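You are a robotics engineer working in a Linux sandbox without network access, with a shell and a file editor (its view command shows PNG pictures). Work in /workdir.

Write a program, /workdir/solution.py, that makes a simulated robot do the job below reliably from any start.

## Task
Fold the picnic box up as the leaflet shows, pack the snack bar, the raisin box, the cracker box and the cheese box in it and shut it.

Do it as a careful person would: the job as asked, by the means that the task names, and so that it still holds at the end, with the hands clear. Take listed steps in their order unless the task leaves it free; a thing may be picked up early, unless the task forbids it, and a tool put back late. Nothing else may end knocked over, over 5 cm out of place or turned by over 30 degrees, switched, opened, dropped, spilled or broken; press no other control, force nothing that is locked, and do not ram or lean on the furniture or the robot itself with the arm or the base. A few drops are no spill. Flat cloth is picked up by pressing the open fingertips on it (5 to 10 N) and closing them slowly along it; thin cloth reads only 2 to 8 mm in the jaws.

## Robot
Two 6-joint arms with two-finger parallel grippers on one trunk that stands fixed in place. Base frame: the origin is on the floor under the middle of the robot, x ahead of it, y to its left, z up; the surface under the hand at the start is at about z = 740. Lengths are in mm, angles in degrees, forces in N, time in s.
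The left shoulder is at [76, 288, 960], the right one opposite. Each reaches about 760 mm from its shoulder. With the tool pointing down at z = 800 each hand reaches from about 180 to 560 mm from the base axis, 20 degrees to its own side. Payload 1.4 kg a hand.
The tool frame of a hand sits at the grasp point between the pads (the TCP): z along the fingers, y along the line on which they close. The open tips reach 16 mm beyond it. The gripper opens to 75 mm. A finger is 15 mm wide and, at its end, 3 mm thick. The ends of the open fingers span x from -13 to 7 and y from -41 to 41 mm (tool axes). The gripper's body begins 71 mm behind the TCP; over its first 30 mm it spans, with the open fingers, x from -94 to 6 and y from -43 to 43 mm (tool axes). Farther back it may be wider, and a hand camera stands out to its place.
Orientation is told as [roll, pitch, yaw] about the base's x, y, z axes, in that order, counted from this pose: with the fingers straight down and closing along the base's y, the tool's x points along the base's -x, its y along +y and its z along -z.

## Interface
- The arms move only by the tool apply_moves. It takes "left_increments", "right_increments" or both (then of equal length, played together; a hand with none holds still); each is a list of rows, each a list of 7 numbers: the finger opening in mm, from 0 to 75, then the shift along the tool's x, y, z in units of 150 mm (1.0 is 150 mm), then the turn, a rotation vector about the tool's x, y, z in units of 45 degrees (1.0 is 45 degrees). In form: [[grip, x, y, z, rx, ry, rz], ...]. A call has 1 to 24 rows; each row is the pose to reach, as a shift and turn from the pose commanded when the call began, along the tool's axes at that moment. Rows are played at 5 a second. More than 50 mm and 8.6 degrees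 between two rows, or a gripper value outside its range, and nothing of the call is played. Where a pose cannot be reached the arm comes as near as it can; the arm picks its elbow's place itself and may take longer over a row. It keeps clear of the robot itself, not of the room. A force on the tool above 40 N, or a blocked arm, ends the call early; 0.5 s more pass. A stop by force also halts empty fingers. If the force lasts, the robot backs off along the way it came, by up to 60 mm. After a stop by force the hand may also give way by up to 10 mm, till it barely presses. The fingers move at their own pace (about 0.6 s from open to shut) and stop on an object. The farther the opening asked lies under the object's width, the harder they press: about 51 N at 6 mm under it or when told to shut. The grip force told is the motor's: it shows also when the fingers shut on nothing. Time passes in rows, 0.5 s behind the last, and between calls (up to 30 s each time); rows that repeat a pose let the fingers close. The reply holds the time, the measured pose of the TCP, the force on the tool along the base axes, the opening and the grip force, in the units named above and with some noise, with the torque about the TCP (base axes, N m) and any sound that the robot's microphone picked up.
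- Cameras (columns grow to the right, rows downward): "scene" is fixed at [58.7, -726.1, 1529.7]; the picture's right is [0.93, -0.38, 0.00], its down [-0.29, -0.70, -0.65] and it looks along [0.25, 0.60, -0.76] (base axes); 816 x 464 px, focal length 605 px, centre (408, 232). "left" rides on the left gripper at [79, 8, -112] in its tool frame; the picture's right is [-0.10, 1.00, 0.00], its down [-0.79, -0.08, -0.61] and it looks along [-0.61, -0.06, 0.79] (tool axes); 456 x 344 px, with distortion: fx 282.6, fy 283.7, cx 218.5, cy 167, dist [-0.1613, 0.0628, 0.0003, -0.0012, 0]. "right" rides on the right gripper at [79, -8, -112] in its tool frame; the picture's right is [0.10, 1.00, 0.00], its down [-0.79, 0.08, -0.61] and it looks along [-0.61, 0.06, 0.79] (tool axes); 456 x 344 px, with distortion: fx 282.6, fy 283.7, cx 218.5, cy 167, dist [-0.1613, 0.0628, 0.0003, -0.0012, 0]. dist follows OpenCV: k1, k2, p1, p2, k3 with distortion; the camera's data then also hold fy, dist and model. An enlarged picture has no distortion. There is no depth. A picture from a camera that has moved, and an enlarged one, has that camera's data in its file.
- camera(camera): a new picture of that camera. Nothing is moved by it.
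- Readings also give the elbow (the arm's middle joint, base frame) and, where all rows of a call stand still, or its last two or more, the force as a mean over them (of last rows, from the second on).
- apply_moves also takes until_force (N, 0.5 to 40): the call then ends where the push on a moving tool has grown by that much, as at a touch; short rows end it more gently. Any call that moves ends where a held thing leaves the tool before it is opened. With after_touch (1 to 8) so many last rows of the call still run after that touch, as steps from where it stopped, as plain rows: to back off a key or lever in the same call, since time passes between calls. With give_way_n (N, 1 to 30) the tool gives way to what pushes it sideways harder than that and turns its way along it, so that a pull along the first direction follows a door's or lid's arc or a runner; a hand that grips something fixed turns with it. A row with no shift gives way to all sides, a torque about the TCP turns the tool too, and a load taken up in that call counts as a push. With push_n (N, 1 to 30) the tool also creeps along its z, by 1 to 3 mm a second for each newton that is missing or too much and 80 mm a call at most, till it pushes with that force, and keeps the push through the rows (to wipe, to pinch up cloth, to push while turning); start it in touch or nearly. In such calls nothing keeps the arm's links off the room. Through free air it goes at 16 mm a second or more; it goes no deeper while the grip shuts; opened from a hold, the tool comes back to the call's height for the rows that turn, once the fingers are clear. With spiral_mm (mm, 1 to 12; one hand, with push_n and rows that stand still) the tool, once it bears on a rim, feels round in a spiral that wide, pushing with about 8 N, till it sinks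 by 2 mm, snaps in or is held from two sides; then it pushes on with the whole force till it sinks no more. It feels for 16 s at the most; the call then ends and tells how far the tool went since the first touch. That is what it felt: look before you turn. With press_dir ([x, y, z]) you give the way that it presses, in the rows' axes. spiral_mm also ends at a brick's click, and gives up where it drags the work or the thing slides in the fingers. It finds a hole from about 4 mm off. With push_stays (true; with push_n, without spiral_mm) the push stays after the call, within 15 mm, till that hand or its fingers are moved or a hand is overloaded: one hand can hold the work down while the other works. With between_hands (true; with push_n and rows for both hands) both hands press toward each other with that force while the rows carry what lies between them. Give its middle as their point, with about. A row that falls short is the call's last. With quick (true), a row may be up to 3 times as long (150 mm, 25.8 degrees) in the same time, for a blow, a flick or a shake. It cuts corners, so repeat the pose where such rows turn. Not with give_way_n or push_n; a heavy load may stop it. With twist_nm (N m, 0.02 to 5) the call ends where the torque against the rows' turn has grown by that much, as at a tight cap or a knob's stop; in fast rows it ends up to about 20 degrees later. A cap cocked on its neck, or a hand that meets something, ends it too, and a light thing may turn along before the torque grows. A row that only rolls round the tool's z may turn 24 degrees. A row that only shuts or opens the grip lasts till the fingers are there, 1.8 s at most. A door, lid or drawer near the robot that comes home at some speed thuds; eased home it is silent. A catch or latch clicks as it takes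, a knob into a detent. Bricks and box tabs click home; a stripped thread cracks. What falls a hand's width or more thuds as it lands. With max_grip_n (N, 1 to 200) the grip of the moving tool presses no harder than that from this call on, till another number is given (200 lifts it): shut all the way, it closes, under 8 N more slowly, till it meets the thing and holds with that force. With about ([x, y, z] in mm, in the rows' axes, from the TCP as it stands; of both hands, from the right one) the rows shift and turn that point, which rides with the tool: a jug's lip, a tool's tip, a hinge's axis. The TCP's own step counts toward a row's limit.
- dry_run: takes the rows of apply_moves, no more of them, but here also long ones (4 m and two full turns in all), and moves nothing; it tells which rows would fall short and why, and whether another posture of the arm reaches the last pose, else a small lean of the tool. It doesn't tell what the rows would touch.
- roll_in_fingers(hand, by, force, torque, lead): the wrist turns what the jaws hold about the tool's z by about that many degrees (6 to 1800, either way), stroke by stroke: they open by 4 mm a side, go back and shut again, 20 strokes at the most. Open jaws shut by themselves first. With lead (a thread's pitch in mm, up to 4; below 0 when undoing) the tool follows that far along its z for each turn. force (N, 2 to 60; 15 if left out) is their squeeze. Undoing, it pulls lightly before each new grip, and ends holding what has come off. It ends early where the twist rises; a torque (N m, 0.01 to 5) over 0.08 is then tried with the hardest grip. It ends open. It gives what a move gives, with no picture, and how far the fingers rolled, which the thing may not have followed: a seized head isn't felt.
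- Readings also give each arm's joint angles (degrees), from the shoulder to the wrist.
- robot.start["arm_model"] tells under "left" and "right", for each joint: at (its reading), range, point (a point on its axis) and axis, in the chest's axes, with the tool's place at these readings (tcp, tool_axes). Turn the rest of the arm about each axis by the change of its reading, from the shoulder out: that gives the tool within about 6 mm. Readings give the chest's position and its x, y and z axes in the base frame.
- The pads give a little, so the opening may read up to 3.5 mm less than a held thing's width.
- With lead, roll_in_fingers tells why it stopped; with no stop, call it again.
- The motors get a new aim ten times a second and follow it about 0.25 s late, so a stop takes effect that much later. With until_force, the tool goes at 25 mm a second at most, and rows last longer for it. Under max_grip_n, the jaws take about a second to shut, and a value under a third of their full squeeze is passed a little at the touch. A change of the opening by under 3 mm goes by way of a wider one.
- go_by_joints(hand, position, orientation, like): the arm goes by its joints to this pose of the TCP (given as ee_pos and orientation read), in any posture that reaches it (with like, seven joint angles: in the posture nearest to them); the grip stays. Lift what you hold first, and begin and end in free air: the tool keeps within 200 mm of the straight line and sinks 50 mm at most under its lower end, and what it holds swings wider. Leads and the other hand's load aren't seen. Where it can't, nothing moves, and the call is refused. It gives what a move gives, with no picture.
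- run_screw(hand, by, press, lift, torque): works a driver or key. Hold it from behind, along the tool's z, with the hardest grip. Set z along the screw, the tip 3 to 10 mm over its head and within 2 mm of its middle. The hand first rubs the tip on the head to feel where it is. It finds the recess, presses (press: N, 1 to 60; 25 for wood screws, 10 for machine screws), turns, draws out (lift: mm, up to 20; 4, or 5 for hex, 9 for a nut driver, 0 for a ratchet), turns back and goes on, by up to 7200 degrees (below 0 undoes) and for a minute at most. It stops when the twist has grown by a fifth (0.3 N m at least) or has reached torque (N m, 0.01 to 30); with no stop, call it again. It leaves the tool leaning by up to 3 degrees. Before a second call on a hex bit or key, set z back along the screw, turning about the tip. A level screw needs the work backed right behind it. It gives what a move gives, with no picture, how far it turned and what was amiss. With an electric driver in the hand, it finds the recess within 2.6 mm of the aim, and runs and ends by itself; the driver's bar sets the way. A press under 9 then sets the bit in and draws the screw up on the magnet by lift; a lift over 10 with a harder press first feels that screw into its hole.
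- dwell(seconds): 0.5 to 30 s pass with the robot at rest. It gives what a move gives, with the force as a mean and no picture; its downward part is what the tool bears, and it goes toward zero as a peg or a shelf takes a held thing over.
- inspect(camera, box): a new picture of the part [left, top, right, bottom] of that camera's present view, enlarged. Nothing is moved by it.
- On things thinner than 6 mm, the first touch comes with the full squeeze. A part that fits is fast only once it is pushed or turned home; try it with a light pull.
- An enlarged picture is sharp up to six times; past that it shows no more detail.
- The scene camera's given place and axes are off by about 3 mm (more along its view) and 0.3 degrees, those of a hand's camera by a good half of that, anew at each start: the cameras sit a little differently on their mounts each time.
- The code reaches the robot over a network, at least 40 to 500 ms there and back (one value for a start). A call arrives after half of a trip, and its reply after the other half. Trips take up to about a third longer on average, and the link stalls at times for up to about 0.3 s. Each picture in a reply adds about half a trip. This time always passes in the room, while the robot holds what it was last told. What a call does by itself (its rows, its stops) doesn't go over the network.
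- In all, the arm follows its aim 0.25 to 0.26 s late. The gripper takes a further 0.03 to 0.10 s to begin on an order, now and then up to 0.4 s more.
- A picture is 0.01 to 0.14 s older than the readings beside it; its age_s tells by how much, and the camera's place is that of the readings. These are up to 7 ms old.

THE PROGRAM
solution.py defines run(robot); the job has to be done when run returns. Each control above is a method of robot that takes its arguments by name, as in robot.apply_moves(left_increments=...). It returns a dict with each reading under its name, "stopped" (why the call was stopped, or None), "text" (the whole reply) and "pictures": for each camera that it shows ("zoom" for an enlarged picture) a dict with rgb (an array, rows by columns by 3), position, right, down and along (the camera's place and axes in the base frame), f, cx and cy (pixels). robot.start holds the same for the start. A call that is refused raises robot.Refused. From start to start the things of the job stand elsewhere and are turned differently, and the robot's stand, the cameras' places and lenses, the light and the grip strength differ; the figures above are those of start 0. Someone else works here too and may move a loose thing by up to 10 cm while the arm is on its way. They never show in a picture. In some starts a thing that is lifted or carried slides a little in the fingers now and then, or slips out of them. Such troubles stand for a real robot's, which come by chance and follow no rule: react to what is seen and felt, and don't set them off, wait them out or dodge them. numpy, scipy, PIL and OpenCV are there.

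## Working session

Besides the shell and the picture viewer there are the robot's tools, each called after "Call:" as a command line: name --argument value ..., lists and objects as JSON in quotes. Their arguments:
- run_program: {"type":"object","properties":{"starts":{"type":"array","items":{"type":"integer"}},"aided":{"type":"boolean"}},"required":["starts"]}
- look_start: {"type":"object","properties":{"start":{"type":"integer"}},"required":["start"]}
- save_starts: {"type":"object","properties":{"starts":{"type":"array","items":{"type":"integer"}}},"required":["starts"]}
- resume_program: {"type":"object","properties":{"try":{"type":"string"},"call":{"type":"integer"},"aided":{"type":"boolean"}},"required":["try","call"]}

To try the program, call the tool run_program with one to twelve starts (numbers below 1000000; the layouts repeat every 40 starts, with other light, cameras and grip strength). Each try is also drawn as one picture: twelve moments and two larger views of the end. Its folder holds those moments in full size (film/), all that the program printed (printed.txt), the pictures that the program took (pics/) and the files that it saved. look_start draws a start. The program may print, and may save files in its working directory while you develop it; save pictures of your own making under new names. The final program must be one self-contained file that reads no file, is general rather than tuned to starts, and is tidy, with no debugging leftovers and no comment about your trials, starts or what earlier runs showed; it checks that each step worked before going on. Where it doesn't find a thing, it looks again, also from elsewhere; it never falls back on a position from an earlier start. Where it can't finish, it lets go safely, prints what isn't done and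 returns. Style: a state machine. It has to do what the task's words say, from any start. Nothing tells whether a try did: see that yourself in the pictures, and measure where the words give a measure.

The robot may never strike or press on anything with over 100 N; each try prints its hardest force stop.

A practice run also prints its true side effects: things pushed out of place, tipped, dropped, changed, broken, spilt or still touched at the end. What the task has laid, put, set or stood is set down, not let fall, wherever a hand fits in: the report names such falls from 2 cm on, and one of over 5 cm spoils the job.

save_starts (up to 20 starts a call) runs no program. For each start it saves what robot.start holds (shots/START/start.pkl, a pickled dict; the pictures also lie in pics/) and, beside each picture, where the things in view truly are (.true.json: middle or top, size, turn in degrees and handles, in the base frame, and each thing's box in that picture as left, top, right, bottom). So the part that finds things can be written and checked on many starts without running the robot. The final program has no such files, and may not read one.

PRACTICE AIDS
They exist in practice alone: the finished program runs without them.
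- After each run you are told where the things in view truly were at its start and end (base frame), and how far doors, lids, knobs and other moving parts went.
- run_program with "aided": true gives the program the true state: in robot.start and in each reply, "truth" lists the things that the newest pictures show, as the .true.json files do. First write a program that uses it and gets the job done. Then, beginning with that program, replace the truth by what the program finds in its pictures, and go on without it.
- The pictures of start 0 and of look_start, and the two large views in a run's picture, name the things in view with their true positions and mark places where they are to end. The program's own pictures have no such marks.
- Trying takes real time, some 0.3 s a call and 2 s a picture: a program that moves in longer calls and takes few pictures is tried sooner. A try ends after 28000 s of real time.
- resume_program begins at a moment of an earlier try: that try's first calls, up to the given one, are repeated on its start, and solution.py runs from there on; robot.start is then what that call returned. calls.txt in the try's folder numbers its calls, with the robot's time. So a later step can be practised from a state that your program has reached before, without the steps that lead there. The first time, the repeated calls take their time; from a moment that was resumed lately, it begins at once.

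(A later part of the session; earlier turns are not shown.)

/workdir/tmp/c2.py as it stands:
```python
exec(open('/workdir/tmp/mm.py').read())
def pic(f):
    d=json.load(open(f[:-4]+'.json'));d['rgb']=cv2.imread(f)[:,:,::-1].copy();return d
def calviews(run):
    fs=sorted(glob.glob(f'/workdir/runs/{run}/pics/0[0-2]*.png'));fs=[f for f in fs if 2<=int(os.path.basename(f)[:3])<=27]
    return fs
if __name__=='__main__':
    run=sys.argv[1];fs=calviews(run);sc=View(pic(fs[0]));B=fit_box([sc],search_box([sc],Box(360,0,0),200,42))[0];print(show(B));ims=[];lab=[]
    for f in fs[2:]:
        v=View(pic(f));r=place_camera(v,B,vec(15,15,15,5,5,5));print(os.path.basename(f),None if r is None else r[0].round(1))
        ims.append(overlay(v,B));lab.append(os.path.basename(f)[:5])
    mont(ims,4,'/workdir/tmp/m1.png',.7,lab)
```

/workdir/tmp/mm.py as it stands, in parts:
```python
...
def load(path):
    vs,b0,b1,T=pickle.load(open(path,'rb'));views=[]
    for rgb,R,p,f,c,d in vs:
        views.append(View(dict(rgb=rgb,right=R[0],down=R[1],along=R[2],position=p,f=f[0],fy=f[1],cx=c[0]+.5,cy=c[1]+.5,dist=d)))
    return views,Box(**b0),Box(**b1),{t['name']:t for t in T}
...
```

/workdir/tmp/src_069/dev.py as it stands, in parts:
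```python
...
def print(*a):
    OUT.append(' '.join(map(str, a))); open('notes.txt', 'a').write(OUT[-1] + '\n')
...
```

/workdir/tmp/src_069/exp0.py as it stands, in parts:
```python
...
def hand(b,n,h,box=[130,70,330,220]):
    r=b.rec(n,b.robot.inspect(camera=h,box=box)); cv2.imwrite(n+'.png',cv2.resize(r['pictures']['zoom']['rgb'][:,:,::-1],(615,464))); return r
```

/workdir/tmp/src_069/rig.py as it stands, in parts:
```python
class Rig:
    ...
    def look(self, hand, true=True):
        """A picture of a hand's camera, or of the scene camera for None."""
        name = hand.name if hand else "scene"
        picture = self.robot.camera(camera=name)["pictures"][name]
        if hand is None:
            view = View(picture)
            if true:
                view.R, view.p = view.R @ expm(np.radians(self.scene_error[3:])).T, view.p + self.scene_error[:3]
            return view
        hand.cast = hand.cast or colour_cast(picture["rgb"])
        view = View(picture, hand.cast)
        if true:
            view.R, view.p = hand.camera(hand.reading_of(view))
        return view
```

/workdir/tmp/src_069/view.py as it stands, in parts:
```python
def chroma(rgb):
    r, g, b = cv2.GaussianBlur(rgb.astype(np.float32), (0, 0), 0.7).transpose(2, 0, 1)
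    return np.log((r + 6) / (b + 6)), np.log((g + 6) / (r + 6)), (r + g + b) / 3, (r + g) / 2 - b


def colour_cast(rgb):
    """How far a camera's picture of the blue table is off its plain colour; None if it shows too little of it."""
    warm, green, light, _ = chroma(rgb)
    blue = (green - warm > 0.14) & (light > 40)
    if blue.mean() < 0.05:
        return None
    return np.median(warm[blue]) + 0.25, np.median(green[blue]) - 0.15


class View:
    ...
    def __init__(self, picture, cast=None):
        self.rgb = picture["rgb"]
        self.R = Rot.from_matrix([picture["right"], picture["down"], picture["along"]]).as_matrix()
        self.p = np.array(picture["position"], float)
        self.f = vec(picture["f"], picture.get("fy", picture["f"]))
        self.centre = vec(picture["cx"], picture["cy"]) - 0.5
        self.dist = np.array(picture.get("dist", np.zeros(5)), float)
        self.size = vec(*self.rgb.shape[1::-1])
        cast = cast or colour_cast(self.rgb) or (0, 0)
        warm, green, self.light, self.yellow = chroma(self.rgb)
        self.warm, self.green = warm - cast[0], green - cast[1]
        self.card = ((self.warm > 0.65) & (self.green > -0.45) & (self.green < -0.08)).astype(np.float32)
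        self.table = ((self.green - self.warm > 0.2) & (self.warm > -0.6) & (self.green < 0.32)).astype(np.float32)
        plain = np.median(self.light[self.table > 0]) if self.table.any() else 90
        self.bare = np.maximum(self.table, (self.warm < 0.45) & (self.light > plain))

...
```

```bash
cd /workdir; python3 - <<'E'
import re
def sub(f,a,b):
    s=open(f).read(); assert s.count(a)==1,(f,a,s.count(a)); open(f,'w').write(s.replace(a,b))
sub('src/view.py','''    """How far a camera's picture of the blue table is off its plain colour; None if it shows too little of it."""
    warm, green, light, _ = chroma(rgb)
    blue = (green - warm > 0.14) & (light > 40)
    if blue.mean() < 0.05:
        return None
    return np.median(warm[blue]) + 0.25, np.median(green[blue]) - 0.15
''','''    """How far a camera's picture of the table, its bluest large surface, is off the table's plain colour."""
    warm, green, light, _ = chroma(rgb)
    blue = np.where(light > 35, green - warm, -9)
    table = np.abs(blue - np.percentile(blue, 94) + 0.05) < 0.1
    return np.median(warm[table]) + 0.25, np.median(green[table]) - 0.15
''')
sub('src/view.py','cast = cast or colour_cast(self.rgb) or (0, 0)','cast = cast or colour_cast(self.rgb)')
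sub('src/rig.py','''        hand.cast = hand.cast or colour_cast(picture["rgb"])
''','')
E
python3 tmp/c2.py 069_start40; grep -n -A45 "== right_side" runs/069_start54/notes.txt | cut -c1-210 | head -75
```

```text
(340.3, -49.4, 1.5, {'fl': 0, 'fr': 0, 'ba': 0, 'li': 0, 'tu': 0, 'LFE': 0, 'LBE': 0, 'LW': 0, 'LO': 0, 'LT': 0, 'LI': 0, 'RFE': 0, 'RBE': 0, 'RW': 0, 'RO': 0, 'RT': 0, 'RI': 0})
006_left.png [-5.3  7.7 -1.5  1.7  0.8  1.2]
007_right.png [-9.7 -1.9 -4.  -0.8  3.4 -0.7]
011_left.png [-4.5  8.9 -3.8  0.9  1.   1.3]
012_right.png [ -8.2   0.5 -11.2  -0.5   3.5  -0.4]
016_left.png [-5.8  6.1 -0.9  1.4  0.8  1.1]
017_right.png [-7.7 -0.3 -1.9 -0.4  3.4 -1. ]
021_left.png [-6.4  4.9  0.   1.3  1.6  1.3]
022_right.png [-6.6  3.7  1.1 -0.1  3.6 -0.8]
025_left.png [-6.1  3.8  0.2  0.8  2.3  0.9]
026_right.png [-2.8  5.8  4.7  0.9  3.3 -1. ]
70:== right_side 195 t 381.2
71-199 rim 2.2 tip [-21, -262, 32] d [1, 1, -1] a 0 F [-1, 0, 0] H 11 | 415 8 4 LFE88 fr84 LBE81 ba82
72-200 measure 141 est 416.7 4.8 3.9 {} mis 0.0 | 415 8 4 LFE88 fr84 LBE81 ba82
73-203 under tip [-20, -225, 24] d [2, 0, -4] a 0 F [2, -2, -1] H 11 | 417 9 5 RI6 LFE88 RT6 fr84 RO10 LBE81 RFE87 RBE79
74-203 follow [415.8, 6.3, 4.0] tip [-20, -227, 24] d [2, 0, -4] a 0 F [2, -2, -1] H 11 | 417 9 5 RI6 LFE88 RT6 fr84 RO10 LBE81 RFE87 RBE79
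75-205 upright tip [-21, -110, 108] d [1, 3, -1] a 1 F [4, -1, -1] H 8 | 416 10 5 RI6 LFE88 RT6 fr84 RFE89 RO86 RBE89 LBE81
76-206 follow [416.8, 8.3, 4.2] tip [-23, -230, 81] d [1, 0, -3] a 0 F [2, 0, 1] H 6 | 416 10 5 LFE88 fr84 LBE81 RO40 RFE87 RBE79
77-208 measure 102 est 417.4 4.4 4.2 {'RO': 42} mis 0.004 | 416 10 5 LFE88 fr84 LBE81 RFE87 RO40
78-210 nudged tip [64, -138, 144] d [-1, 0, -5] a 1 F [6, -1, -1] H 5 | 416 10 5 LFE88 fr84 LBE81 ba85
79-   ! 212 stopped in row 1 (right hand): the force on the tool passed its limit at 40 N (the reading
80-212 trouble tip [170, -181, 116] d [0, 0, 0] a 0 F [-20, 0, -3] H 0 | 417 9 5 LFE88 fr83 LBE81 ba85 RBE79
81-Trying to roll over the right side wall: a move was cut short, stopped in row 1 (right hand): the force on the tool passed its limit at 40 N (the readings are from after the stop); the commanded pose is now 
82-== recover 212 t 415.0
83-   ! 213 stopped in row 1 (right hand): the force on the tool passed its limit at 40 N (the reading
84-221 measure 452 est 414.0 3.7 4.0 {'fr': 67, 'RO': 36, 'RT': 10, 'RI': -8} mis 0.008 | 415 7 5 LFE88 RFE87 RO36 LBE81
85:== right_side 221 t 427.7
86-225 rim 2.5 tip [181, -183, 143] d [0, -1, 3] a 0 F [-5, 1, 0] H 12 | 415 6 5 LFE88 fr83 LBE81 ba84 RFE87
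87-226 nudged tip [63, -138, 150] d [-1, 0, 1] a 0 F [6, -1, 0] H 13 | 415 6 5 LFE88 fr83 LBE81 ba84
88-229 follow [414.6, 4.9, 4.1] tip [-24, -112, 112] d [-1, 2, 2] a 0 F [1, -1, 0] H 12 | 415 6 5 RI3 LFE88 RT4 fr83 RFE89 RO88 RBE89 LBE81
89-230 upright tip [-23, -111, 112] d [-1, 2, 3] a 0 F [0, -1, 0] H 16 | 415 6 5 RI3 LFE88 RT4 fr87 RFE89 RO88 RBE89 LBE81
90-232 held tip [-25, -100, 53] d [-3, -3, 4] a 1 F [2, 0, 11] H 16 | 415 6 5 RT15 RFE90 RI102 RO89 LFE88 fr87 RBE89 LBE81
91-   ! 233 stopped in row 8 (right hand): the force on the tool passed its limit at 40 N (the reading
92-233 trouble tip [-23, -89, 39] d [0, 0, 0] a 0 F [-4, -7, 16] H 1 | 415 6 5 RFE90 RI109 RT21 RO90 LFE88 fr87 RBE90 LBE81
93-Trying to roll over the right side wall: a move was cut short, stopped in row 8 (right hand): the force on the tool passed its limit at 40 N (the readings are from after the stop); the commanded pose is now 
94-== recover 233 t 470.5
95-243 measure 387 est 415.7 -3.5 4.5 {'fr': 65, 'RO': 44, 'RT': -54, 'RI': 107} mis 0.037 | 415 0 5 RI46 RT14 RFE87 RO39 LFE88 LBE81 RBE79
96:== right_side 243 t 484.7
97-247 rim 2.2 tip [167, -183, 127] d [-4, -3, -11] a 1 F [-1, 0, -1] H 12 | 415 -1 5 LFE88 fr84 LBE81 ba76 RBE79 RI46
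98-248 nudged tip [67, -139, 144] d [3, -1, -4] a 1 F [4, 0, 0] H 12 | 415 -1 5 LFE88 RW3 fr84 LBE81 RI46 RT14 ba91 RBE87
99-251 follow [414.7, -3.7, 4.6] tip [-24, -89, 64] d [-2, -4, -9] a 1 F [4, -2, -2] H 12 | 415 -1 5 RI64 RT22 RFE88 LFE88 RO81 fr84 RBE89 LBE81
100-252 upright tip [-24, -89, 64] d [-2, -4, -9] a 1 F [3, -1, -2] H 19 | 415 -1 5 RI64 RT22 RFE89 LFE88 RO81 fr88 RBE89 LBE81
101-254 held tip [-26, -105, 37] d [-4, -8, -12] a 2 F [1, 2, 2] H 18 | 415 -1 5 RFE89 RO88 RT37 RI113 LFE88 RBE89 fr88 LBE81
102-255 tab 89.2 37.6 119.9 [79.7 11.5] open 31.9 0.9 [-4, -1, 1]
103-256 squeezed -105.7 tip [-24, -106, 11] d [-2, 0, -7] a 0 F [1, 0, 0] H 17 | 416 -1 5 RFE90 RO90 RI122 LFE88 RT57 RBE90 fr88 LBE81
104-256 tab 90.5 57.0 122.4 [101.7   4.5] open 8.4 54.5 [1, 0, 0]
105-257 tab 90.4 58.9 120.6 [101.7   4.3] open 8.7 54.2 [-1, -2, 27]
106-258 tab 90.4 60.3 119.3 [101.7   4.2] open 8.7 53.4 [2, 0, 0]
107-259 tab 90.4 60.8 118.8 [101.7   4.1] open 9.6 14.9 [-2, 0, 27]
108-260 tab 90.4 58.5 121.0 [101.7   4.4] open 8.7 54.0 [2, 0, -1]
109-261 tab 90.4 60.4 119.1 [101.6   4.2] open 9.9 7.0 [-3, 0, 14]
110-262 trouble tip [-26, -108, 72] d [-4, -2, -9] a 1 F [0, 0, -1] H 17 | 416 -2 6 RT34 RI79 LFE88 RFE89 RO83 fr88 RBE89 LBE81
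111-Trying to roll over the right side wall: the tabs do not click.
112-== recover 262 t 539.6
113-272 measure 315 est 409.8 -4.0 4.3 {'fr': 67, 'RO': 55, 'RT': -59, 'RI': 135} mis 0.018 | 413 -1 5 LFE88 RT32 RFE87 RI71 LBE81 RO51
114:== right_side 272 t 554.1
115-276 rim 2.5 tip [156, -178, 134] d [-1, 0, -8] a 1 F [-4, 1, 0] H 12 | 413 -4 5 LFE88 fr83 LBE80 ba86 RBE84 RT32
116-277 nudged tip [64, -138, 146] d [0, 1, -3] a 1 F [5, -2, 0] H 13 | 413 -4 5 LFE88 RW2 fr83 LBE80 RI71 RT32 ba92 li2
117-280 follow [411.5, -3.5, 4.6] tip [-26, -90, 63] d [-2, -5, -10] a 2 F [0, -2, -1] H 11 | 413 -4 5 RI71 RT32 RFE88 LFE88 RO82 fr83 RBE89 LBE80
118-281 upright tip [-24, -90, 64] d [-2, -5, -9] a 2 F [-2, -1, 0] H 18 | 413 -4 5 RI71 RT32 RFE89 LFE88 RO82 fr87 RBE89 LBE80
119-283 held tip [-25, -108, 34] d [-3, -11, -14] a 3 F [1, 2, 1] H 17 | 413 -4 5 RFE89 RO88 RI109 RT44 LFE88 RBE90 fr87 LBE80
120-284 tab 88.7 50.0 108.4 [79.6 10.4] open 31.6 0.1 [-3, -1, 0]
121-285 squeezed -107.4 tip [-24, -107, 10] d [-2, -2, -8] a 1 F [0, -1, -2] H 17 | 413 -4 5 RFE90 RO90 RI122 LFE88 RT58 RBE90 fr88 LBE80
122-285 tab 90.4 57.8 121.7 [101.8   4.4] open 8.4 53.4 [0, -1, -2]
123-286 tab 90.4 60.1 119.5 [101.8   4.2] open 9.3 24.9 [-2, 0, 24]
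124-287 tab 90.4 58.5 121.0 [101.7   4.4] open 9.0 53.8 [0, -1, 0]
125-288 tab 90.4 60.5 119.1 [101.7   4.2] open 9.6 15.8 [-1, -1, 26]
126-289 tab 90.4 58.9 120.6 [101.7   4.3] open 9.0 54.3 [1, -2, 0]
127-290 tab 90.4 59.7 119.9 [101.8   4.2] open 9.9 8.5 [0, 1, 12]
128-291 trouble tip [-25, -111, 74] d [-3, -3, -7] a 1 F [4, 2, -1] H 16 | 414 -4 5 RI73 RT33 LFE88 RFE88 RO76 fr88 RBE88 LBE80
129-Trying to roll over the right side wall: the tabs do not click.
130-== recover 291 t 608.9
131-301 measure 355 est 412.2 -7.6 5.3 {'fr': 66, 'RO': 55, 'RT': -50, 'RI': 139} mis 0.021 | 413 -4 5 RI71 RT32 RFE87 LFE88 RO51 LBE80
132:== right_side 301 t 623.3
133-306 rim 2.5 tip [184, -182, 132] d [1, 0, -8] a 1 F [-5, 0, 0] H 5 | 413 -5 5 LFE88 fr83 LBE80 ba87
134-307 nudged tip [64, -139, 144] d [-1, 0, -4] a 0 F [5, -1, 0] H 6 | 413 -5 5 LFE88 RW2 fr83 LBE80 RI71 RT32 ba92 RBE88
135-310 follow [412.9, -6.1, 5.3] tip [-26, -90, 64] d [-3, -4, -9] a 1 F [0, -3, -1] H 6 | 413 -5 5 RI71 RT32 RFE87 LFE88 RO78 fr83 RBE89 LBE80
136-311 upright tip [-24, -90, 64] d [-2, -5, -9] a 2 F [-2, -1, 0] H 13 | 414 -4 6 RI71 RT32 RFE88 LFE88 RO78 fr88 RBE89 LBE80
137-313 held tip [-26, -107, 36] d [-4, -9, -13] a 2 F [2, 2, 2] H 12 | 414 -5 6 RFE89 RO88 RI108 RT44 LFE88 RBE90 fr88 LBE80
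138-314 tab 88.8 50.7 108.9 [80.8  9.7] open 31.6 0.8 [-4, -1, 1]
139-315 squeezed -106.8 tip [-24, -107, 11] d [-2, -2, -7] a 0 F [2, 1, 0] H 12 | 414 -4 6 RFE90 RO90 RI122 LFE88 RT58 RBE90 fr88 LBE80
140-315 tab 90.5 57.6 121.9 [101.8   4.4] open 8.4 53.5 [2, 1, 0]
141-316 tab 90.4 63.5 116.2 [101.7   3.8] open 9.6 9.1 [0, 1, 17]
142-317 tab 90.4 60.4 119.2 [101.7   4.2] open 8.7 54.4 [0, -1, 0]
143-318 tab 90.4 60.9 118.7 [101.7   4.1] open 9.6 14.7 [-1, 0, 27]
144-319 tab 90.4 59.9 119.7 [101.8   4.2] open 8.7 54.3 [2, 0, 0]
```

```bash
cd /workdir; cat > tmp/stops.py <<'E'
import pickle,sys,glob,numpy as np
for d in sorted(glob.glob('/workdir/runs/%s_start*'%sys.argv[1])):
    log=pickle.load(open(d+'/log.pkl','rb'))
    for i,(n,name,r,q) in enumerate(log):
        s=r.get('stopped')
        if s and 'force' in s:
            h='right' if 'right hand' in s else 'left'
            print(d[-2:],n,s[:32],'pos',np.round(r[h+'_ee_pos']),'q',np.round(r[h+'_joint angles']),'F',r[h+'_wrist_force'],'prev q',np.round(log[i-1][2].get(h+'_joint angles',0)),log[i-1][2].get(h+'_wrist_force'))
E
python3 tmp/stops.py 069; grep -h " held " runs/069*/notes.txt | grep -v tuck | cut -c1-150 | sed 's/[LR][FB]E[0-9]* *//g'; grep -B3 -A3 '   ! .*force' runs/069_start58/notes.txt | cut -c1-200
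```

```text
54 212 stopped in row 1 (right hand): t pos [ 598. -179.  869.] q [ -2.  78.   0.  20.  79.  22. -80.] F [-20.4, 0.1, -3.5] prev q [ -2.  75.   0.  18.  78.  22. -80.] [-1.1, 3.6, -2.0]
54 213 stopped in row 1 (right hand): t pos [ 590. -179.  831.] q [ -2.  80.   0.  24.  76.  22. -80.] F [-3.2, -0.9, -0.3] prev q [ -2.  78.   0.  20.  79.  22. -80.] [-20.4, 0.1, -3.5]
54 233 stopped in row 8 (right hand): t pos [391. -76. 796.] q [ 31.  30.   0. 111.  19.  90.  27.] F [-4.3, -7.8, 16.6] prev q [ 16.  27.   0. 123.   3.  58.  22.] [2.8, -0.9, 11.6]
54 334 stopped in row 4 (right hand): t pos [ 603. -187.  880.] q [ -2.  74.   0.  24.  76.  24. -81.] F [5.8, -1.3, -1.0] prev q [ -2.  74.   0.  22.  76.  24. -81.] [-7.4, 2.7, 0.4]
54 336 stopped in row 2 (right hand): t pos [ 599. -193.  850.] q [ -3.  77.   0.  23.  76.  24. -83.] F [0.1, 0.1, 1.1] prev q [ -2.  74.   0.  24.  76.  24. -81.] [3.4, 0.0, -0.3]
58 193 stopped in row 2 (right hand): t pos [ 369. -120.  759.] q [ 32.  34.   0. 114.  22. 101.  33.] F [-1.0, 0.6, 4.8] prev q [ 32.  34.   0. 114.  22. 101.  33.] [-2.4, -1.2, 29.8]
203 held tip [-26, -111, 36] d [-4, -14, -13] a 3 F [0, 0, 1] H 9 | 416 9 6 RO27 fr87 ba87
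242 held tip [-23, -104, 41] d [-1, -7, -8] a 2 F [0, 3, 2] H 14 | 409 14 6 RT94 RO88 RI47 fr87 ba87
   ! 272 stopped in row 19 (left hand): the held thing left the tool; the commanded pose is now the
   ! 273 stopped in row 1 (left hand): the held thing left the tool; the commanded pose is now the 
   ! 274 stopped in row 1 (left hand): the held thing left the tool; the commanded pose is now the 
279 held tip [-23, 104, 44] d [-1, 7, -5] a 1 F [0, -1, 5] H 14 | 413 13 6 LT86 LO87 LI48 fr88 RI90 RT89 RO90 
196 held tip [-24, -103, 42] d [-2, -6, -7] a 1 F [0, 1, 3] H 14 | 405 12 6 RT97 RO88 RI36 fr87 
229 held tip [-22, 103, 44] d [0, 6, -5] a 1 F [0, -1, 5] H 15 | 405 12 6 LT84 LO87 LI50 fr88 RI86 RT93 RO90
212 held tip [-24, -101, 45] d [-2, -4, -4] a 0 F [0, 0, 7] H 16 | 414 3 7 RT78 RO86 RI51 fr87 
243 held tip [-22, 102, 43] d [0, 5, -6] a 1 F [1, -1, 3] H 14 | 413 1 7 LT79 LO86 LI56 fr88 RI92 RT87 RO90
192 held tip [-23, -104, 41] d [-1, -7, -8] a 2 F [-1, 1, 3] H 13 | 407 8 5 RT98 RO88 RI35 fr87 
223 held tip [-22, 105, 42] d [0, 7, -7] a 1 F [2, -1, 3] H 15 | 408 5 5 LT98 LO88 LI37 fr88 RT94 RI86 RO90
195 held tip [-24, -102, 49] d [-2, -4, 0] a 1 F [0, 0, 9] H 19 | 407 -8 -5 RT77 RO84 RI47 fr88 
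194 held tip [-23, -102, 43] d [-1, -4, -6] a 1 F [0, 0, 6] H 10 | 405 18 7 RT98 RO88 RI32 fr87 ba86
225 held tip [-24, 104, 42] d [-2, 6, -7] a 1 F [-1, -1, 4] H 14 | 405 18 6 LT88 LO88 LI47 fr88 RI86 RT93 RO90 
   ! 200 stopped in row 19 (right hand): the held thing left the tool; the commanded pose is now th
   ! 202 stopped in row 2 (right hand): the held thing left the tool; the commanded pose is now the
205 held tip [-23, -103, 43] d [-1, -5, -6] a 1 F [1, 1, 5] H 22 | 418 -5 -5 RT82 RO87 RI53 fr87 
236 held tip [-27, 103, 41] d [-5, 6, -8] a 1 F [0, -3, 3] H 15 | 414 -7 -6 LT91 LO88 LI48 fr88 RI94 RT85 RO90 
232 held tip [-25, -100, 53] d [-3, -3, 4] a 1 F [2, 0, 11] H 16 | 415 6 5 RT15 RI102 RO89 fr87 
254 held tip [-26, -105, 37] d [-4, -8, -12] a 2 F [1, 2, 2] H 18 | 415 -1 5 RO88 RT37 RI113 fr88 
283 held tip [-25, -108, 34] d [-3, -11, -14] a 3 F [1, 2, 1] H 17 | 413 -4 5 RO88 RI109 RT44 fr87 
313 held tip [-26, -107, 36] d [-4, -9, -13] a 2 F [2, 2, 2] H 12 | 414 -5 6 RO88 RI108 RT44 fr88 
188 held tip [-24, -105, 42] d [-2, -7, -7] a 1 F [0, 1, 3] H 11 | 398 -8 -4 RT76 RO87 RI66 fr87 
265 held tip [-24, -101, 44] d [-2, -4, -5] a 1 F [-1, 0, 5] H 16 | 408 5 3 RT99 RO89 RI30 fr87 
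296 held tip [-24, 102, 46] d [-2, 4, -3] a 1 F [-1, 0, 8] H 16 | 408 4 3 LT87 LO86 LI36 fr88 RT93 RI87 RO90
187 held tip [-22, -103, 43] d [0, -5, -5] a 1 F [0, 0, 4] H 15 | 411 -10 -4 RT84 RO87 RI50 fr88 
   ! 233 stopped in row 19 (left hand): the held thing left the tool; the commanded pose is now the
   ! 234 stopped in row 1 (left hand): the held thing left the tool; the commanded pose is now the 
   ! 237 stopped in row 2 (left hand): the held thing left the tool; the commanded pose is now the 
240 held tip [-22, 105, 43] d [0, 8, -6] a 2 F [1, -3, 3] H 17 | 403 -8 -6 LT85 LO87 LI51 fr88 RI92 RT88 RO90
   ! 191 click, click
191 tab 90.3 80.9 99.5 [101.8   1.9] open 8.7 56.3 [-2, -1, 0]
192 tab 90.4 81.4 98.9 [101.7   1.8] open 9.5 22.8 [-2, -1, 29]
   ! 193 stopped in row 2 (right hand): the force on the tool passed its limit at 40 N (the reading
193 trouble tip [-27, -110, 5] d [0, 0, 0] a 0 F [-1, 0, 4] H 2 | 412 -11 -4 RFE90 RO90 RI98 LFE89 RT81 fr87 RBE90 LBE77
Trying to roll over the right side wall: a move was cut short, stopped in row 2 (right hand): the force on the tool passed its limit at 40 N (the readings are from after the stop); the commanded pose 
== recover 193 t 450.3
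```

```bash
cd /workdir; cat tmp/tr.py; python3 tmp/tr.py runs/069_start54 208 233 back lid wing; for s in 44 46 47 50 58; do grep -h nudged runs/069_start$s/notes.txt | head -1 | cut -c1-160; done
```

```text
"""tr.py rundir c0 c1: truth folds per call"""
import sys,pickle,numpy as np
L=pickle.load(open(sys.argv[1]+'/log.pkl','rb'))
for n,name,r,qs in L:
    if int(sys.argv[2])<=n<=int(sys.argv[3]) and 'truth' in r and 'left_ee_pos' in r:
        T={t['name']:t for t in r['truth']};b=T.get('picnic box')
        print(n,name[:5],b and (b['centre'][:2],b['yaw']+90),{k[11:]:t['now'] for k,t in T.items() if 'now' in t and (len(sys.argv)<5 or any(w in k for w in sys.argv[4:]))},'L',np.round(r['left_ee_pos']),r['left_wrist_force'],'R',np.round(r['right_ee_pos']),r['right_wrist_force'])
209 apply ([416.0, 10.0], 5.0) {'right lid wing': -1.4, 'left back ear': 80.7, 'right back ear': 79.1, 'back wall': 79.9} L [339.  77. 787.] [1.2, -1.4, 6.8] R [ 601. -180.  892.] [-4.0, -0.2, 0.6]
210 apply ([416.0, 10.0], 5.0) {'right lid wing': 1.4, 'left back ear': 80.7, 'back wall': 84.9} L [339.  77. 787.] [0.1, -0.9, 5.7] R [ 490. -143.  898.] [6.9, -1.7, -1.8]
211 apply ([416.0, 10.0], 5.0) {'right lid wing': 1.5, 'left back ear': 80.7, 'back wall': 85.0, 'right back ear': 79.2} L [339.  77. 787.] [-0.4, 0.5, 7.7] R [ 606. -179.  898.] [-1.1, 3.6, -2.0]
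212 apply ([417.0, 9.0], 5.0) {'right lid wing': 1.5, 'left back ear': 80.7, 'back wall': 84.8, 'right back ear': 79.1} L [340.  76. 787.] [-1.0, 0.2, 0.6] R [ 598. -179.  869.] [-20.4, 0.1, -3.5]
213 apply ([417.0, 10.0], 4.0) {'right lid wing': 1.5, 'left back ear': 80.7, 'right back ear': 79.1, 'back wall': 84.8} L [340.  76. 788.] [-0.5, 1.4, -0.1] R [ 590. -179.  831.] [-3.2, -0.9, -0.3]
214 apply ([416.0, 7.0], 5.0) {'right lid wing': 1.5, 'left back ear': 80.7, 'right back ear': 79.1} L [327.  73. 784.] [1.6, -1.5, -0.6] R [ 589. -179.  833.] [5.9, -0.4, -1.6]
215 apply ([415.0, 7.0], 5.0) {'right lid wing': 1.5, 'left back ear': 80.7, 'right back ear': 79.1} L [326.  73. 784.] [0.7, -0.2, -1.0] R [ 589. -179.  833.] [4.9, -0.8, -3.0]
216 apply ([415.0, 7.0], 5.0) {'right lid wing': 1.5, 'right back ear': 79.1, 'left back ear': 80.7} L [311.  96. 823.] [2.0, -2.4, -1.4] R [ 589. -179.  833.] [5.5, -0.6, -1.5]
217 apply ([415.0, 7.0], 5.0) {'left lid wing': -0.4, 'left back ear': 80.7} L [309. 460. 900.] [-1.3, -0.7, -0.3] R [ 317. -463.  903.] [1.3, -1.2, 1.6]
219 apply ([415.0, 7.0], 5.0) {'left lid wing': -0.4, 'right lid wing': 1.5, 'left back ear': 80.7} L [370. 191. 889.] [4.8, -1.1, -0.8] R [ 374. -172.  897.] [-4.7, -0.8, -0.8]
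222 apply ([415.0, 7.0], 5.0) {'right lid wing': 1.5, 'left back ear': 80.7, 'right back ear': 79.1} L [304.  92. 822.] [0.6, 0.4, -0.2] R [ 607. -182.  898.] [-9.4, 1.3, -0.7]
223 apply ([415.0, 7.0], 5.0) {'right lid wing': 1.5, 'left back ear': 80.7, 'back wall': 84.4} L [322.  74. 783.] [-1.0, 1.6, 2.5] R [ 605. -182.  896.] [-5.9, 1.7, -0.7]
224 apply ([415.0, 7.0], 5.0) {'right lid wing': 1.5, 'left back ear': 80.7, 'back wall': 84.4} L [324.  73. 784.] [-1.3, 1.7, 0.5] R [ 605. -182.  896.] [-5.4, 1.5, -0.6]
225 apply ([415.0, 6.0], 5.0) {'right lid wing': 1.5, 'left back ear': 80.7, 'back wall': 84.3, 'left lid wing': -0.4} L [337.  75. 788.] [-3.1, 2.0, 12.8] R [ 605. -182.  896.] [-5.5, 1.1, -0.2]
226 apply ([415.0, 6.0], 5.0) {'right lid wing': 1.5, 'left back ear': 80.7, 'back wall': 84.3, 'lid': 0.7} L [337.  75. 788.] [-2.9, 1.1, 13.3] R [ 486. -144.  904.] [6.8, -1.9, -0.7]
227 apply ([415.0, 6.0], 5.0) {'right lid wing': 0.4, 'left back ear': 80.7, 'right back ear': 79.0, 'back wall': 71.8} L [337.  75. 788.] [-2.2, 0.4, 10.4] R [ 589. -177.  904.] [1.8, 3.2, -3.8]
228 apply ([415.0, 6.0], 5.0) {'left back ear': 80.7} L [337.  75. 788.] [-1.5, 2.0, 12.5] R [ 407. -250.  834.] [4.5, -1.7, -1.5]
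229 apply ([415.0, 6.0], 5.0) {'right back ear': 88.8, 'left back ear': 80.6} L [337.  74. 788.] [-1.8, 1.7, 12.0] R [ 393. -116.  870.] [1.4, -1.2, 0.2]
230 apply ([415.0, 6.0], 5.0) {'right back ear': 88.8, 'left back ear': 80.6} L [340.  75. 788.] [-2.6, 1.9, 16.2] R [ 394. -116.  870.] [-0.9, -1.0, -0.9]
231 apply ([415.0, 6.0], 5.0) {'right back ear': 89.3, 'left back ear': 80.6} L [340.  75. 788.] [-2.8, 1.4, 16.0] R [390. -99. 811.] [-2.9, -2.9, 13.6]
232 dwell ([415.0, 6.0], 5.0) {'right back ear': 89.4, 'left back ear': 80.6} L [340.  75. 788.] [-1.9, 0.9, 16.6] R [ 390. -100.  811.] [2.8, -0.9, 11.6]
233 apply ([415.0, 6.0], 5.0) {'right back ear': 89.5, 'left back ear': 80.6} L [341.  73. 789.] [-0.5, 1.0, 1.7] R [391. -76. 796.] [-4.3, -7.8, 16.6]
197 nudged tip [69, -138, 150] d [4, 1, 1] a 0 F [5, -1, 0] H 9 | 416 9 6 LFE87 RW3 fr83 LBE81 ba87 RBE79 li3
190 nudged tip [69, -138, 151] d [4, 1, 2] a 0 F [5, 0, 1] H 11 | 405 13 6 LFE87 RW8 fr83 LBE79 RBE88 ba92
206 nudged tip [68, -137, 150] d [3, 1, 1] a 1 F [6, -1, 0] H 12 | 414 3 7 tilt 2 RW10 LFE87 fr86 LBE80 RBE88 RO35
189 nudged tip [68, -140, 150] d [3, -1, 1] a 0 F [1, 0, 2] H 17 | 406 -8 -5 LFE88 RW10 fr84 LBE73 RBE88
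181 nudged tip [69, -138, 150] d [5, 0, 2] a 1 F [5, 0, 0] H 13 | 411 -9 -4 tilt 1 LFE89 RW9 fr84 LBE77 RBE88 ba92
```

```bash
cd /workdir; cat > tmp/elb.py <<'E'
import pickle,sys,glob,numpy as np,re,collections
out=collections.defaultdict(list)
for d in sorted(glob.glob('/workdir/runs/%s_start*'%sys.argv[1])):
    log=pickle.load(open(d+'/log.pkl','rb'));st=[(int(l.split()[2]),l.split()[1]) for l in open(d+'/notes.txt') if l.startswith('==')]
    best={}
    for n,name,r,q in log:
        s=[x for c,x in st if c<n][-1]
        for h in('left','right'):
            if h+'_joint angles' in r:
                e=r[h+'_joint angles'][3]
                if e<best.get(s,(999,))[0]: best[s]=(round(e),d[-2:],n,h[0])
    for s,b in best.items(): out[s].append(b)
for s,b in out.items(): print(s,sorted(b)[:4])
E
python3 tmp/elb.py 069; python3 - <<'E'
import pickle
s=pickle.load(open('/workdir/shots/0/start.pkl','rb'));print(s['arm_model']['right']['range'])
E
cat tmp/fake.py | head -60
```

```text
survey [(18, '56', 79, 'r'), (22, '46', 17, 'r'), (28, '54', 16, 'l'), (44, '50', 17, 'l')]
recover [(24, '54', 213, 'r'), (62, '44', 302, 'l'), (91, '50', 223, 'l'), (95, '47', 176, 'r')]
clear_table [(38, '50', 42, 'l'), (39, '51', 34, 'r'), (42, '48', 34, 'r'), (49, '47', 51, 'l')]
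back_wall [(59, '58', 93, 'r'), (69, '47', 97, 'l'), (70, '54', 65, 'r'), (70, '56', 164, 'l')]
front_wall [(61, '56', 204, 'r'), (77, '58', 127, 'l'), (80, '55', 127, 'l'), (82, '51', 132, 'r')]
left_ears [(100, '50', 153, 'l'), (101, '58', 145, 'l'), (102, '55', 146, 'l'), (104, '52', 150, 'l')]
right_ears [(97, '47', 185, 'r'), (101, '51', 170, 'r'), (102, '44', 164, 'r'), (103, '54', 194, 'l')]
right_side [(16, '44', 237, 'r'), (18, '46', 191, 'r'), (18, '47', 207, 'r'), (18, '51', 187, 'r')]
left_side [(81, '50', 209, 'l'), (86, '58', 222, 'l'), (87, '55', 225, 'l'), (88, '52', 224, 'l')]
pack [(58, '58', 257, 'l'), (60, '51', 240, 'l'), (62, '56', 311, 'l'), (64, '44', 294, 'l')]
right_wing [(28, '47', 308, 'r'), (29, '44', 365, 'r'), (29, '51', 292, 'r'), (35, '56', 361, 'r')]
left_wing [(35, '58', 326, 'l'), (36, '44', 385, 'r'), (37, '47', 328, 'r'), (37, '51', 312, 'r')]
tuck_flap [(36, '47', 333, 'r'), (38, '44', 389, 'r'), (38, '51', 316, 'r'), (39, '56', 385, 'r')]
lower_lid [(14, '46', 332, 'r'), (22, '48', 326, 'r'), (22, '51', 330, 'r'), (24, '56', 399, 'r')]
shut_lid [(19, '58', 373, 'l'), (44, '52', 351, 'l'), (55, '56', 422, 'l'), (56, '47', 368, 'l')]
[[-148.0, 173.0], [-88.0, 118.0], [0.0, 0.0], [2.0, 175.0], [-88.0, 88.0], [2.0, 178.0], [-118.0, 118.0]]
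"""kinematic dry run: fake.py starts [first_state]"""
import sys,os,pickle,json,time
exec(''.join(open(f'/workdir/src/{n}.py').read() for n in('base','model','geo','view','hand','snack','rig','skills','job') if os.path.exists(f'/workdir/src/{n}.py')))
VERBOSE=os.environ.get('V')
sys.path.insert(0,'/workdir/tmp');from s1 import truth
search_box=lambda v,b,*a:b
search_folds=lambda v,b,*a:b
agreement=lambda *a:0
class FakeRobot:
    class Refused(Exception): pass
    def __init__(s,S): s.start=S; s.t=0; s.P={h:read_pose(S,h) for h in HANDS}; s.n=0; s.g={h:75. for h in HANDS}
    def reading(s):
        r={'stopped':None,'heard':'click'}
        for h in HANDS: r.update({h+'_ee_pos':s.P[h][0],h+'_orientation':Rot.from_matrix(s.P[h][1]@DOWN).as_euler('xyz',degrees=True),h+'_wrist_force':[0,0,0],h+'_wrist_torque':[0,0,0],h+'_opening':s.g[h],h+'_finger_force':0})
        return r
    def apply_moves(s,**k):
        for h in HANDS:
            rows=k.get(h+'_increments')
            if rows:
                p0,R0=s.P[h];a=(p0,R0);n=len(rows);assert n<=24
                for r in rows:
                    b=(p0+R0@np.array(r[1:4])*150,R0@expm(np.radians(np.array(r[4:])*45)));assert np.linalg.norm(b[0]-a[0])<50 and np.degrees(np.linalg.norm(logm(a[1].T@b[1])))<8.6;a=b
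                s.P[h]=a;s.g[h]=r[0]
        s.t+=n*.2+.8;s.n+=1;return s.reading()
    def dwell(s,seconds): s.t+=seconds+.3;return s.reading()
class Fake(Job):
    def look(s,h,true=True): s.pics+=1;return None
    def measure(s,*a,**k): pass
    def note(s,*a,**k):
        if os.environ.get('N'): print('      ',a[0],s.low.round(),round(s.miss,1),*sorted(s.hit));s.low=np.full(4,999.);s.miss=0;s.hit=set()
        if a[0] in('park','pack') and (a[2]<8 or VERBOSE): print('    ',a[0],a[1],round(a[2],1),*[np.round(x).astype(int) for x in a[3:] if x is not None])
    def zoom(s,*a): pass
    def tab(s,*a): pass
    def holds(s,h): return True
    def opening(s,h): return s.carried[0].width(square(s.carried[1][0])) if s.carried and h is s.worker else h.grip
    def find_snacks(s):
        global find_snack
        find_snack=lambda views,n,box,near=None: near.put(near.x,near.y,near.yaw) if near else None if os.environ.get('SCAN') and len(views)<11 else Snack(n,*s.T[n]['centre'][:2],s.T[n]['yaw'])
        super().find_snacks()
    def check_hold(s,*a): pass
    def tipshot(s,*a): pass
    def touch(s,h,p): s.move({h:[p]})
    def force(s,h): return -h.pose().push
    def play(s,rows,**o):
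        n=max(len(r) for r in rows.values())
        for i in range(0,n,2):
            st={h:(rows[h][min(i,len(rows[h])-1)] if h in rows else (h.q,h.grip)) for h in s.hands}
            for h in rows:
                q,g=st[h];ob=s.other(h).balls(*st[s.other(h)]);r=s.room(h,q,g,ob);b=h.balls(q,g)
                c=card_gaps(b,s.box);s.hit|={h.name[0]+':'+NAMES[j]+'%d'%(c[j]//3*3) for j in np.flatnonzero(c<0) if NAMES[j] in('lid','tuck','back','left wing','right wing')}
                s.low=np.minimum(s.low,[r[2],min(r[3]+30,gap(b[:17],ob),gap(b,ob[:17])),(b[:33,2]-b[:33,3]).min()-740,r[4] if h.load.size==0 else 99]);s.lim=np.minimum(s.lim,np.minimum(q-h.arm.lo,h.arm.hi-q))
        return super().play(rows,**o)
def make(k):
    S=pickle.load(open(f'/workdir/shots/{k}/start.pkl','rb'));T=truth(k)
    J=Fake(FakeRobot(S));b=T['picnic box'];J.box=Box(b['centre'][0],b['centre'][1],b['yaw']+90);J.pics=0;J.T=T
    for h in J.hands:
        def wrap(h=h,f=h.command):
            def c(p,R,q):
                o=f(p,R,q)
                if q is not h.arm.q0: J.miss=max(J.miss,o[3])
```

```bash
cd /workdir; sed -n '/== pack/,$p' runs/069_start58/notes.txt | cut -c1-190 | sed 's/[LR][FB]E[0-9]* *//g; s/[LR][OTI][0-9][0-9]* *//g' | tail -48
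```

```text
272 close chee 394 -459 (5 3 6) | 399 -4 -4 fr87 ba86
275 picked cheese box (180, 40, np.float64(6.8999999999999995)) 19.6 tip [27, -457, 47] d [-2, -2, 1] a 0 F [0, 0, -3] H 1 | 399 -4 -4 fr87 ba86
276 measure 168 est 396.7 -2.0 -4.6 {} mis 0.003 | 399 -4 -4 fr87 ba86
279 placed 19.6 tip [26, 2, 25] d [0, 2, 3] a 0 F [-2, -2, 2] H 0 | 399 -4 -4 ba86 fr87 
== pack 281 t 638.7
281 pack cracker box 16.6 (0, 40, np.float64(7.8)) tip [25, 2, 133] d [0, 2, 0] a 0 F [0, -1, -1] H 0 | 399 -4 -4 ba86 fr87 
284 close crac 494 -464 (-5 -1 1) | 399 -4 -4 fr87 ba86
287 picked cracker box (0, 40, np.float64(7.8)) 21.3 tip [132, -450, 53] d [-3, 2, 1] a 0 F [0, 0, -1] H 0 | 399 -4 -4 fr87 ba86
288 measure 172 est 397.3 -1.1 -4.2 {} mis 0.0 | 399 -4 -4 fr87 ba86
290 placed 21.3 tip [26, -50, 32] d [1, 2, 4] a 0 F [-1, 0, 4] H 0 | 399 -4 -4 ba86 fr87 
== pack 292 t 662.4
292 pack raisin box 16.9 (180, 40, np.float64(6.3)) tip [25, -50, 139] d [0, 2, 0] a 0 F [0, 0, -2] H 0 | 399 -4 -4 ba86 fr87
295 close rais 389 459 (1 3 -2) | 399 -4 -4 fr87 ba86
298 picked raisin box (180, 40, np.float64(6.3)) 18.8 tip [-41, 461, 51] d [-1, 2, -1] a 0 F [0, 0, -3] H 0 | 399 -4 -4 fr87 ba86
299 measure 162 est 396.1 -2.9 -3.2 {} mis 0.023 | 399 -4 -4 fr87 ba86
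302 placed 18.8 tip [27, 51, 27] d [0, -1, 0] a 0 F [-1, 2, 5] H 0 | 399 -4 -4 ba86 fr87 
== pack 304 t 689.5
307 measure 323 est 398.8 -1.3 -3.9 {'ba': 84, 'li': 2} mis 0.025 | 399 -4 -4 
== right_wing 307 t 693.4
310 tuck held 2.2 tip [129, -178, 164] d [-1, 2, 2] a 0 F [-1, 0, 0] H 1 | 400 -4 -4 
314 creased tip [72, -60, 146] d [-2, -2, 0] a 1 F [-3, -1, 0] H 7 | 399 -3 -5 RW158 li-2 ba86 
321 measure 297 est 399.0 -2.4 -4.1 {'li': 1, 'RW': 106} mis 0.029 | 400 -4 -4 RW91 
== left_wing 321 t 724.5
324 tuck held 2.0 tip [132, 179, 159] d [-1, 0, -1] a 0 F [-3, -1, 0] H 2 | 400 -4 -4 RW91 
328 creased tip [72, 59, 142] d [-2, 2, -4] a 1 F [-3, 0, 1] H 6 | 399 -5 -4 LW160 RW91 ba86 
335 measure 285 est 398.7 -1.0 -4.1 {'li': 0, 'LW': 96} mis 0.022 | 399 -4 -4 RW91 LW92 
== tuck_flap 335 t 755.3
338 tuck held 2.0 tip [88, -61, 230] d [-1, 1, 3] a 0 F [-3, 0, 0] H -1 | 399 -4 -4 RW91 LW92 ba86 
341 tuck creased tip [57, -60, 196] d [-3, 2, 2] a 0 F [0, 0, 4] H 0 | 400 -4 -4 tilt 2 RW91 tu93 ba86 LW92
348 measure 387 est 398.7 0.8 -4.7 {'li': 2, 'tu': 52} mis 0.036 | 401 -1 -5 RW91 LW92
== lower_lid 348 t 784.4
353 lowering tip [-55, 8, 132] d [0, 3, 0] a 0 F [1, 0, 1] H 0 | 401 -1 -5 tu55 li58 fr87 RW91 LW92 
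357 measure 329 est 398.7 0.6 -4.7 {'li': 43, 'tu': 51} mis 0.004 | 401 -1 -5 RW91 LW92 
== shut_lid 357 t 808.4
360 felt tip [-68, 7, 59] d [5, 2, 5] a 1 F [-3, -1, 1] H 0 | 402 -1 -5 ba91 fr87 li32 LW92 tu52 
362 tuck 0 [0.1, 1.2, 2.6] [-0.0, -0.1, -0.8] 402.3 tip [-24, 1, 179] d [-1, 1, 3] a 0 F [0, 1, 2] H 0 | 401 -1 -5 tu53 ba91 li32 LW92 RW91 
363 tuck 1 [-3.2, 0.8, -1.0] [0.9, -0.3, -0.5] 402.3 tip [-48, 1, 148] d [-3, 1, -1] a 0 F [2, 1, 1] H 0 | 401 -1 -5 tu60 ba91 li47 LW92 RW91 
364 tuck 2 [1.0, 0.4, 1.0] [0.6, -0.3, -0.8] 401.5 tip [-46, 0, 128] d [0, 0, 1] a 0 F [0, 2, 2] H 1 | 401 -1 -5 tu77 ba91 li53 fr87 RW91 LW92 
365 tuck 3 [-0.7, 0.1, 0.8] [0.8, -0.3, -1.0] 401.2 tip [-41, 0, 117] d [-1, 0, 1] a 0 F [-2, 1, 3] H 2 | 401 -2 -5 tu89 ba91 li56 fr87 RW91 LW92 
366 tuck 4 [-3.5, 0.2, 0.7] [1.9, -0.4, -1.2] 401.8 tip [-39, 0, 109] d [-3, 0, 1] a 0 F [-3, 1, 3] H 0 | 401 -2 -5 tu97 ba91 li60 fr87 RW91 LW92 
367 tuck 5 [-0.6, 0.1, 0.6] [2.0, -0.5, -1.4] 401.6 tip [-34, 0, 103] d [-1, 0, 1] a 0 F [-2, 1, 3] H 1 | 401 -2 -5 tu109 ba91 li62 fr87 RW91 LW92 
368 tuck 6 [-0.1, 0.2, -0.1] [2.1, -0.5, -1.4] 401.5 tip [-37, 0, 93] d [0, 0, 0] a 0 F [0, 4, 0] H 0 | 402 -2 -5 tu110 ba91 li67 fr87 RW91 LW92 
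369 tuck 7 [0.0, -0.6, -0.1] [2.1, -0.4, -1.3] 402.8 tip [-43, -1, 84] d [1, -1, 0] a 0 F [-1, 0, 3] H 0 | 402 -3 -4 tu104 ba91 li72 fr87 RW91 LW92 
370 free tip [-57, 1, 83] d [0, 1, -1] a 1 F [-3, -1, 2] H 0 | 402 -3 -4 ba91 tu96 li81 fr86 RW91 LW92 
372 shut tip [-58, -1, 65] d [0, -1, -1] a 1 F [-1, 0, 13] H 0 | 402 -2 -4 ba91 fr86 tu89 li91 RW91 LW92 
376 measure 339 est 396.7 -1.1 -4.1 {'li': 86, 'tu': 90} mis 0.0 | 402 -2 -4 RW91 LW92 
The box is folded, packed and shut.
376 end tip [-27, -175, 139] d [-2, 3, 1] a 0 F [2, 0, 0] H 0 | 402 -2 -4 RW91 LW92 
```

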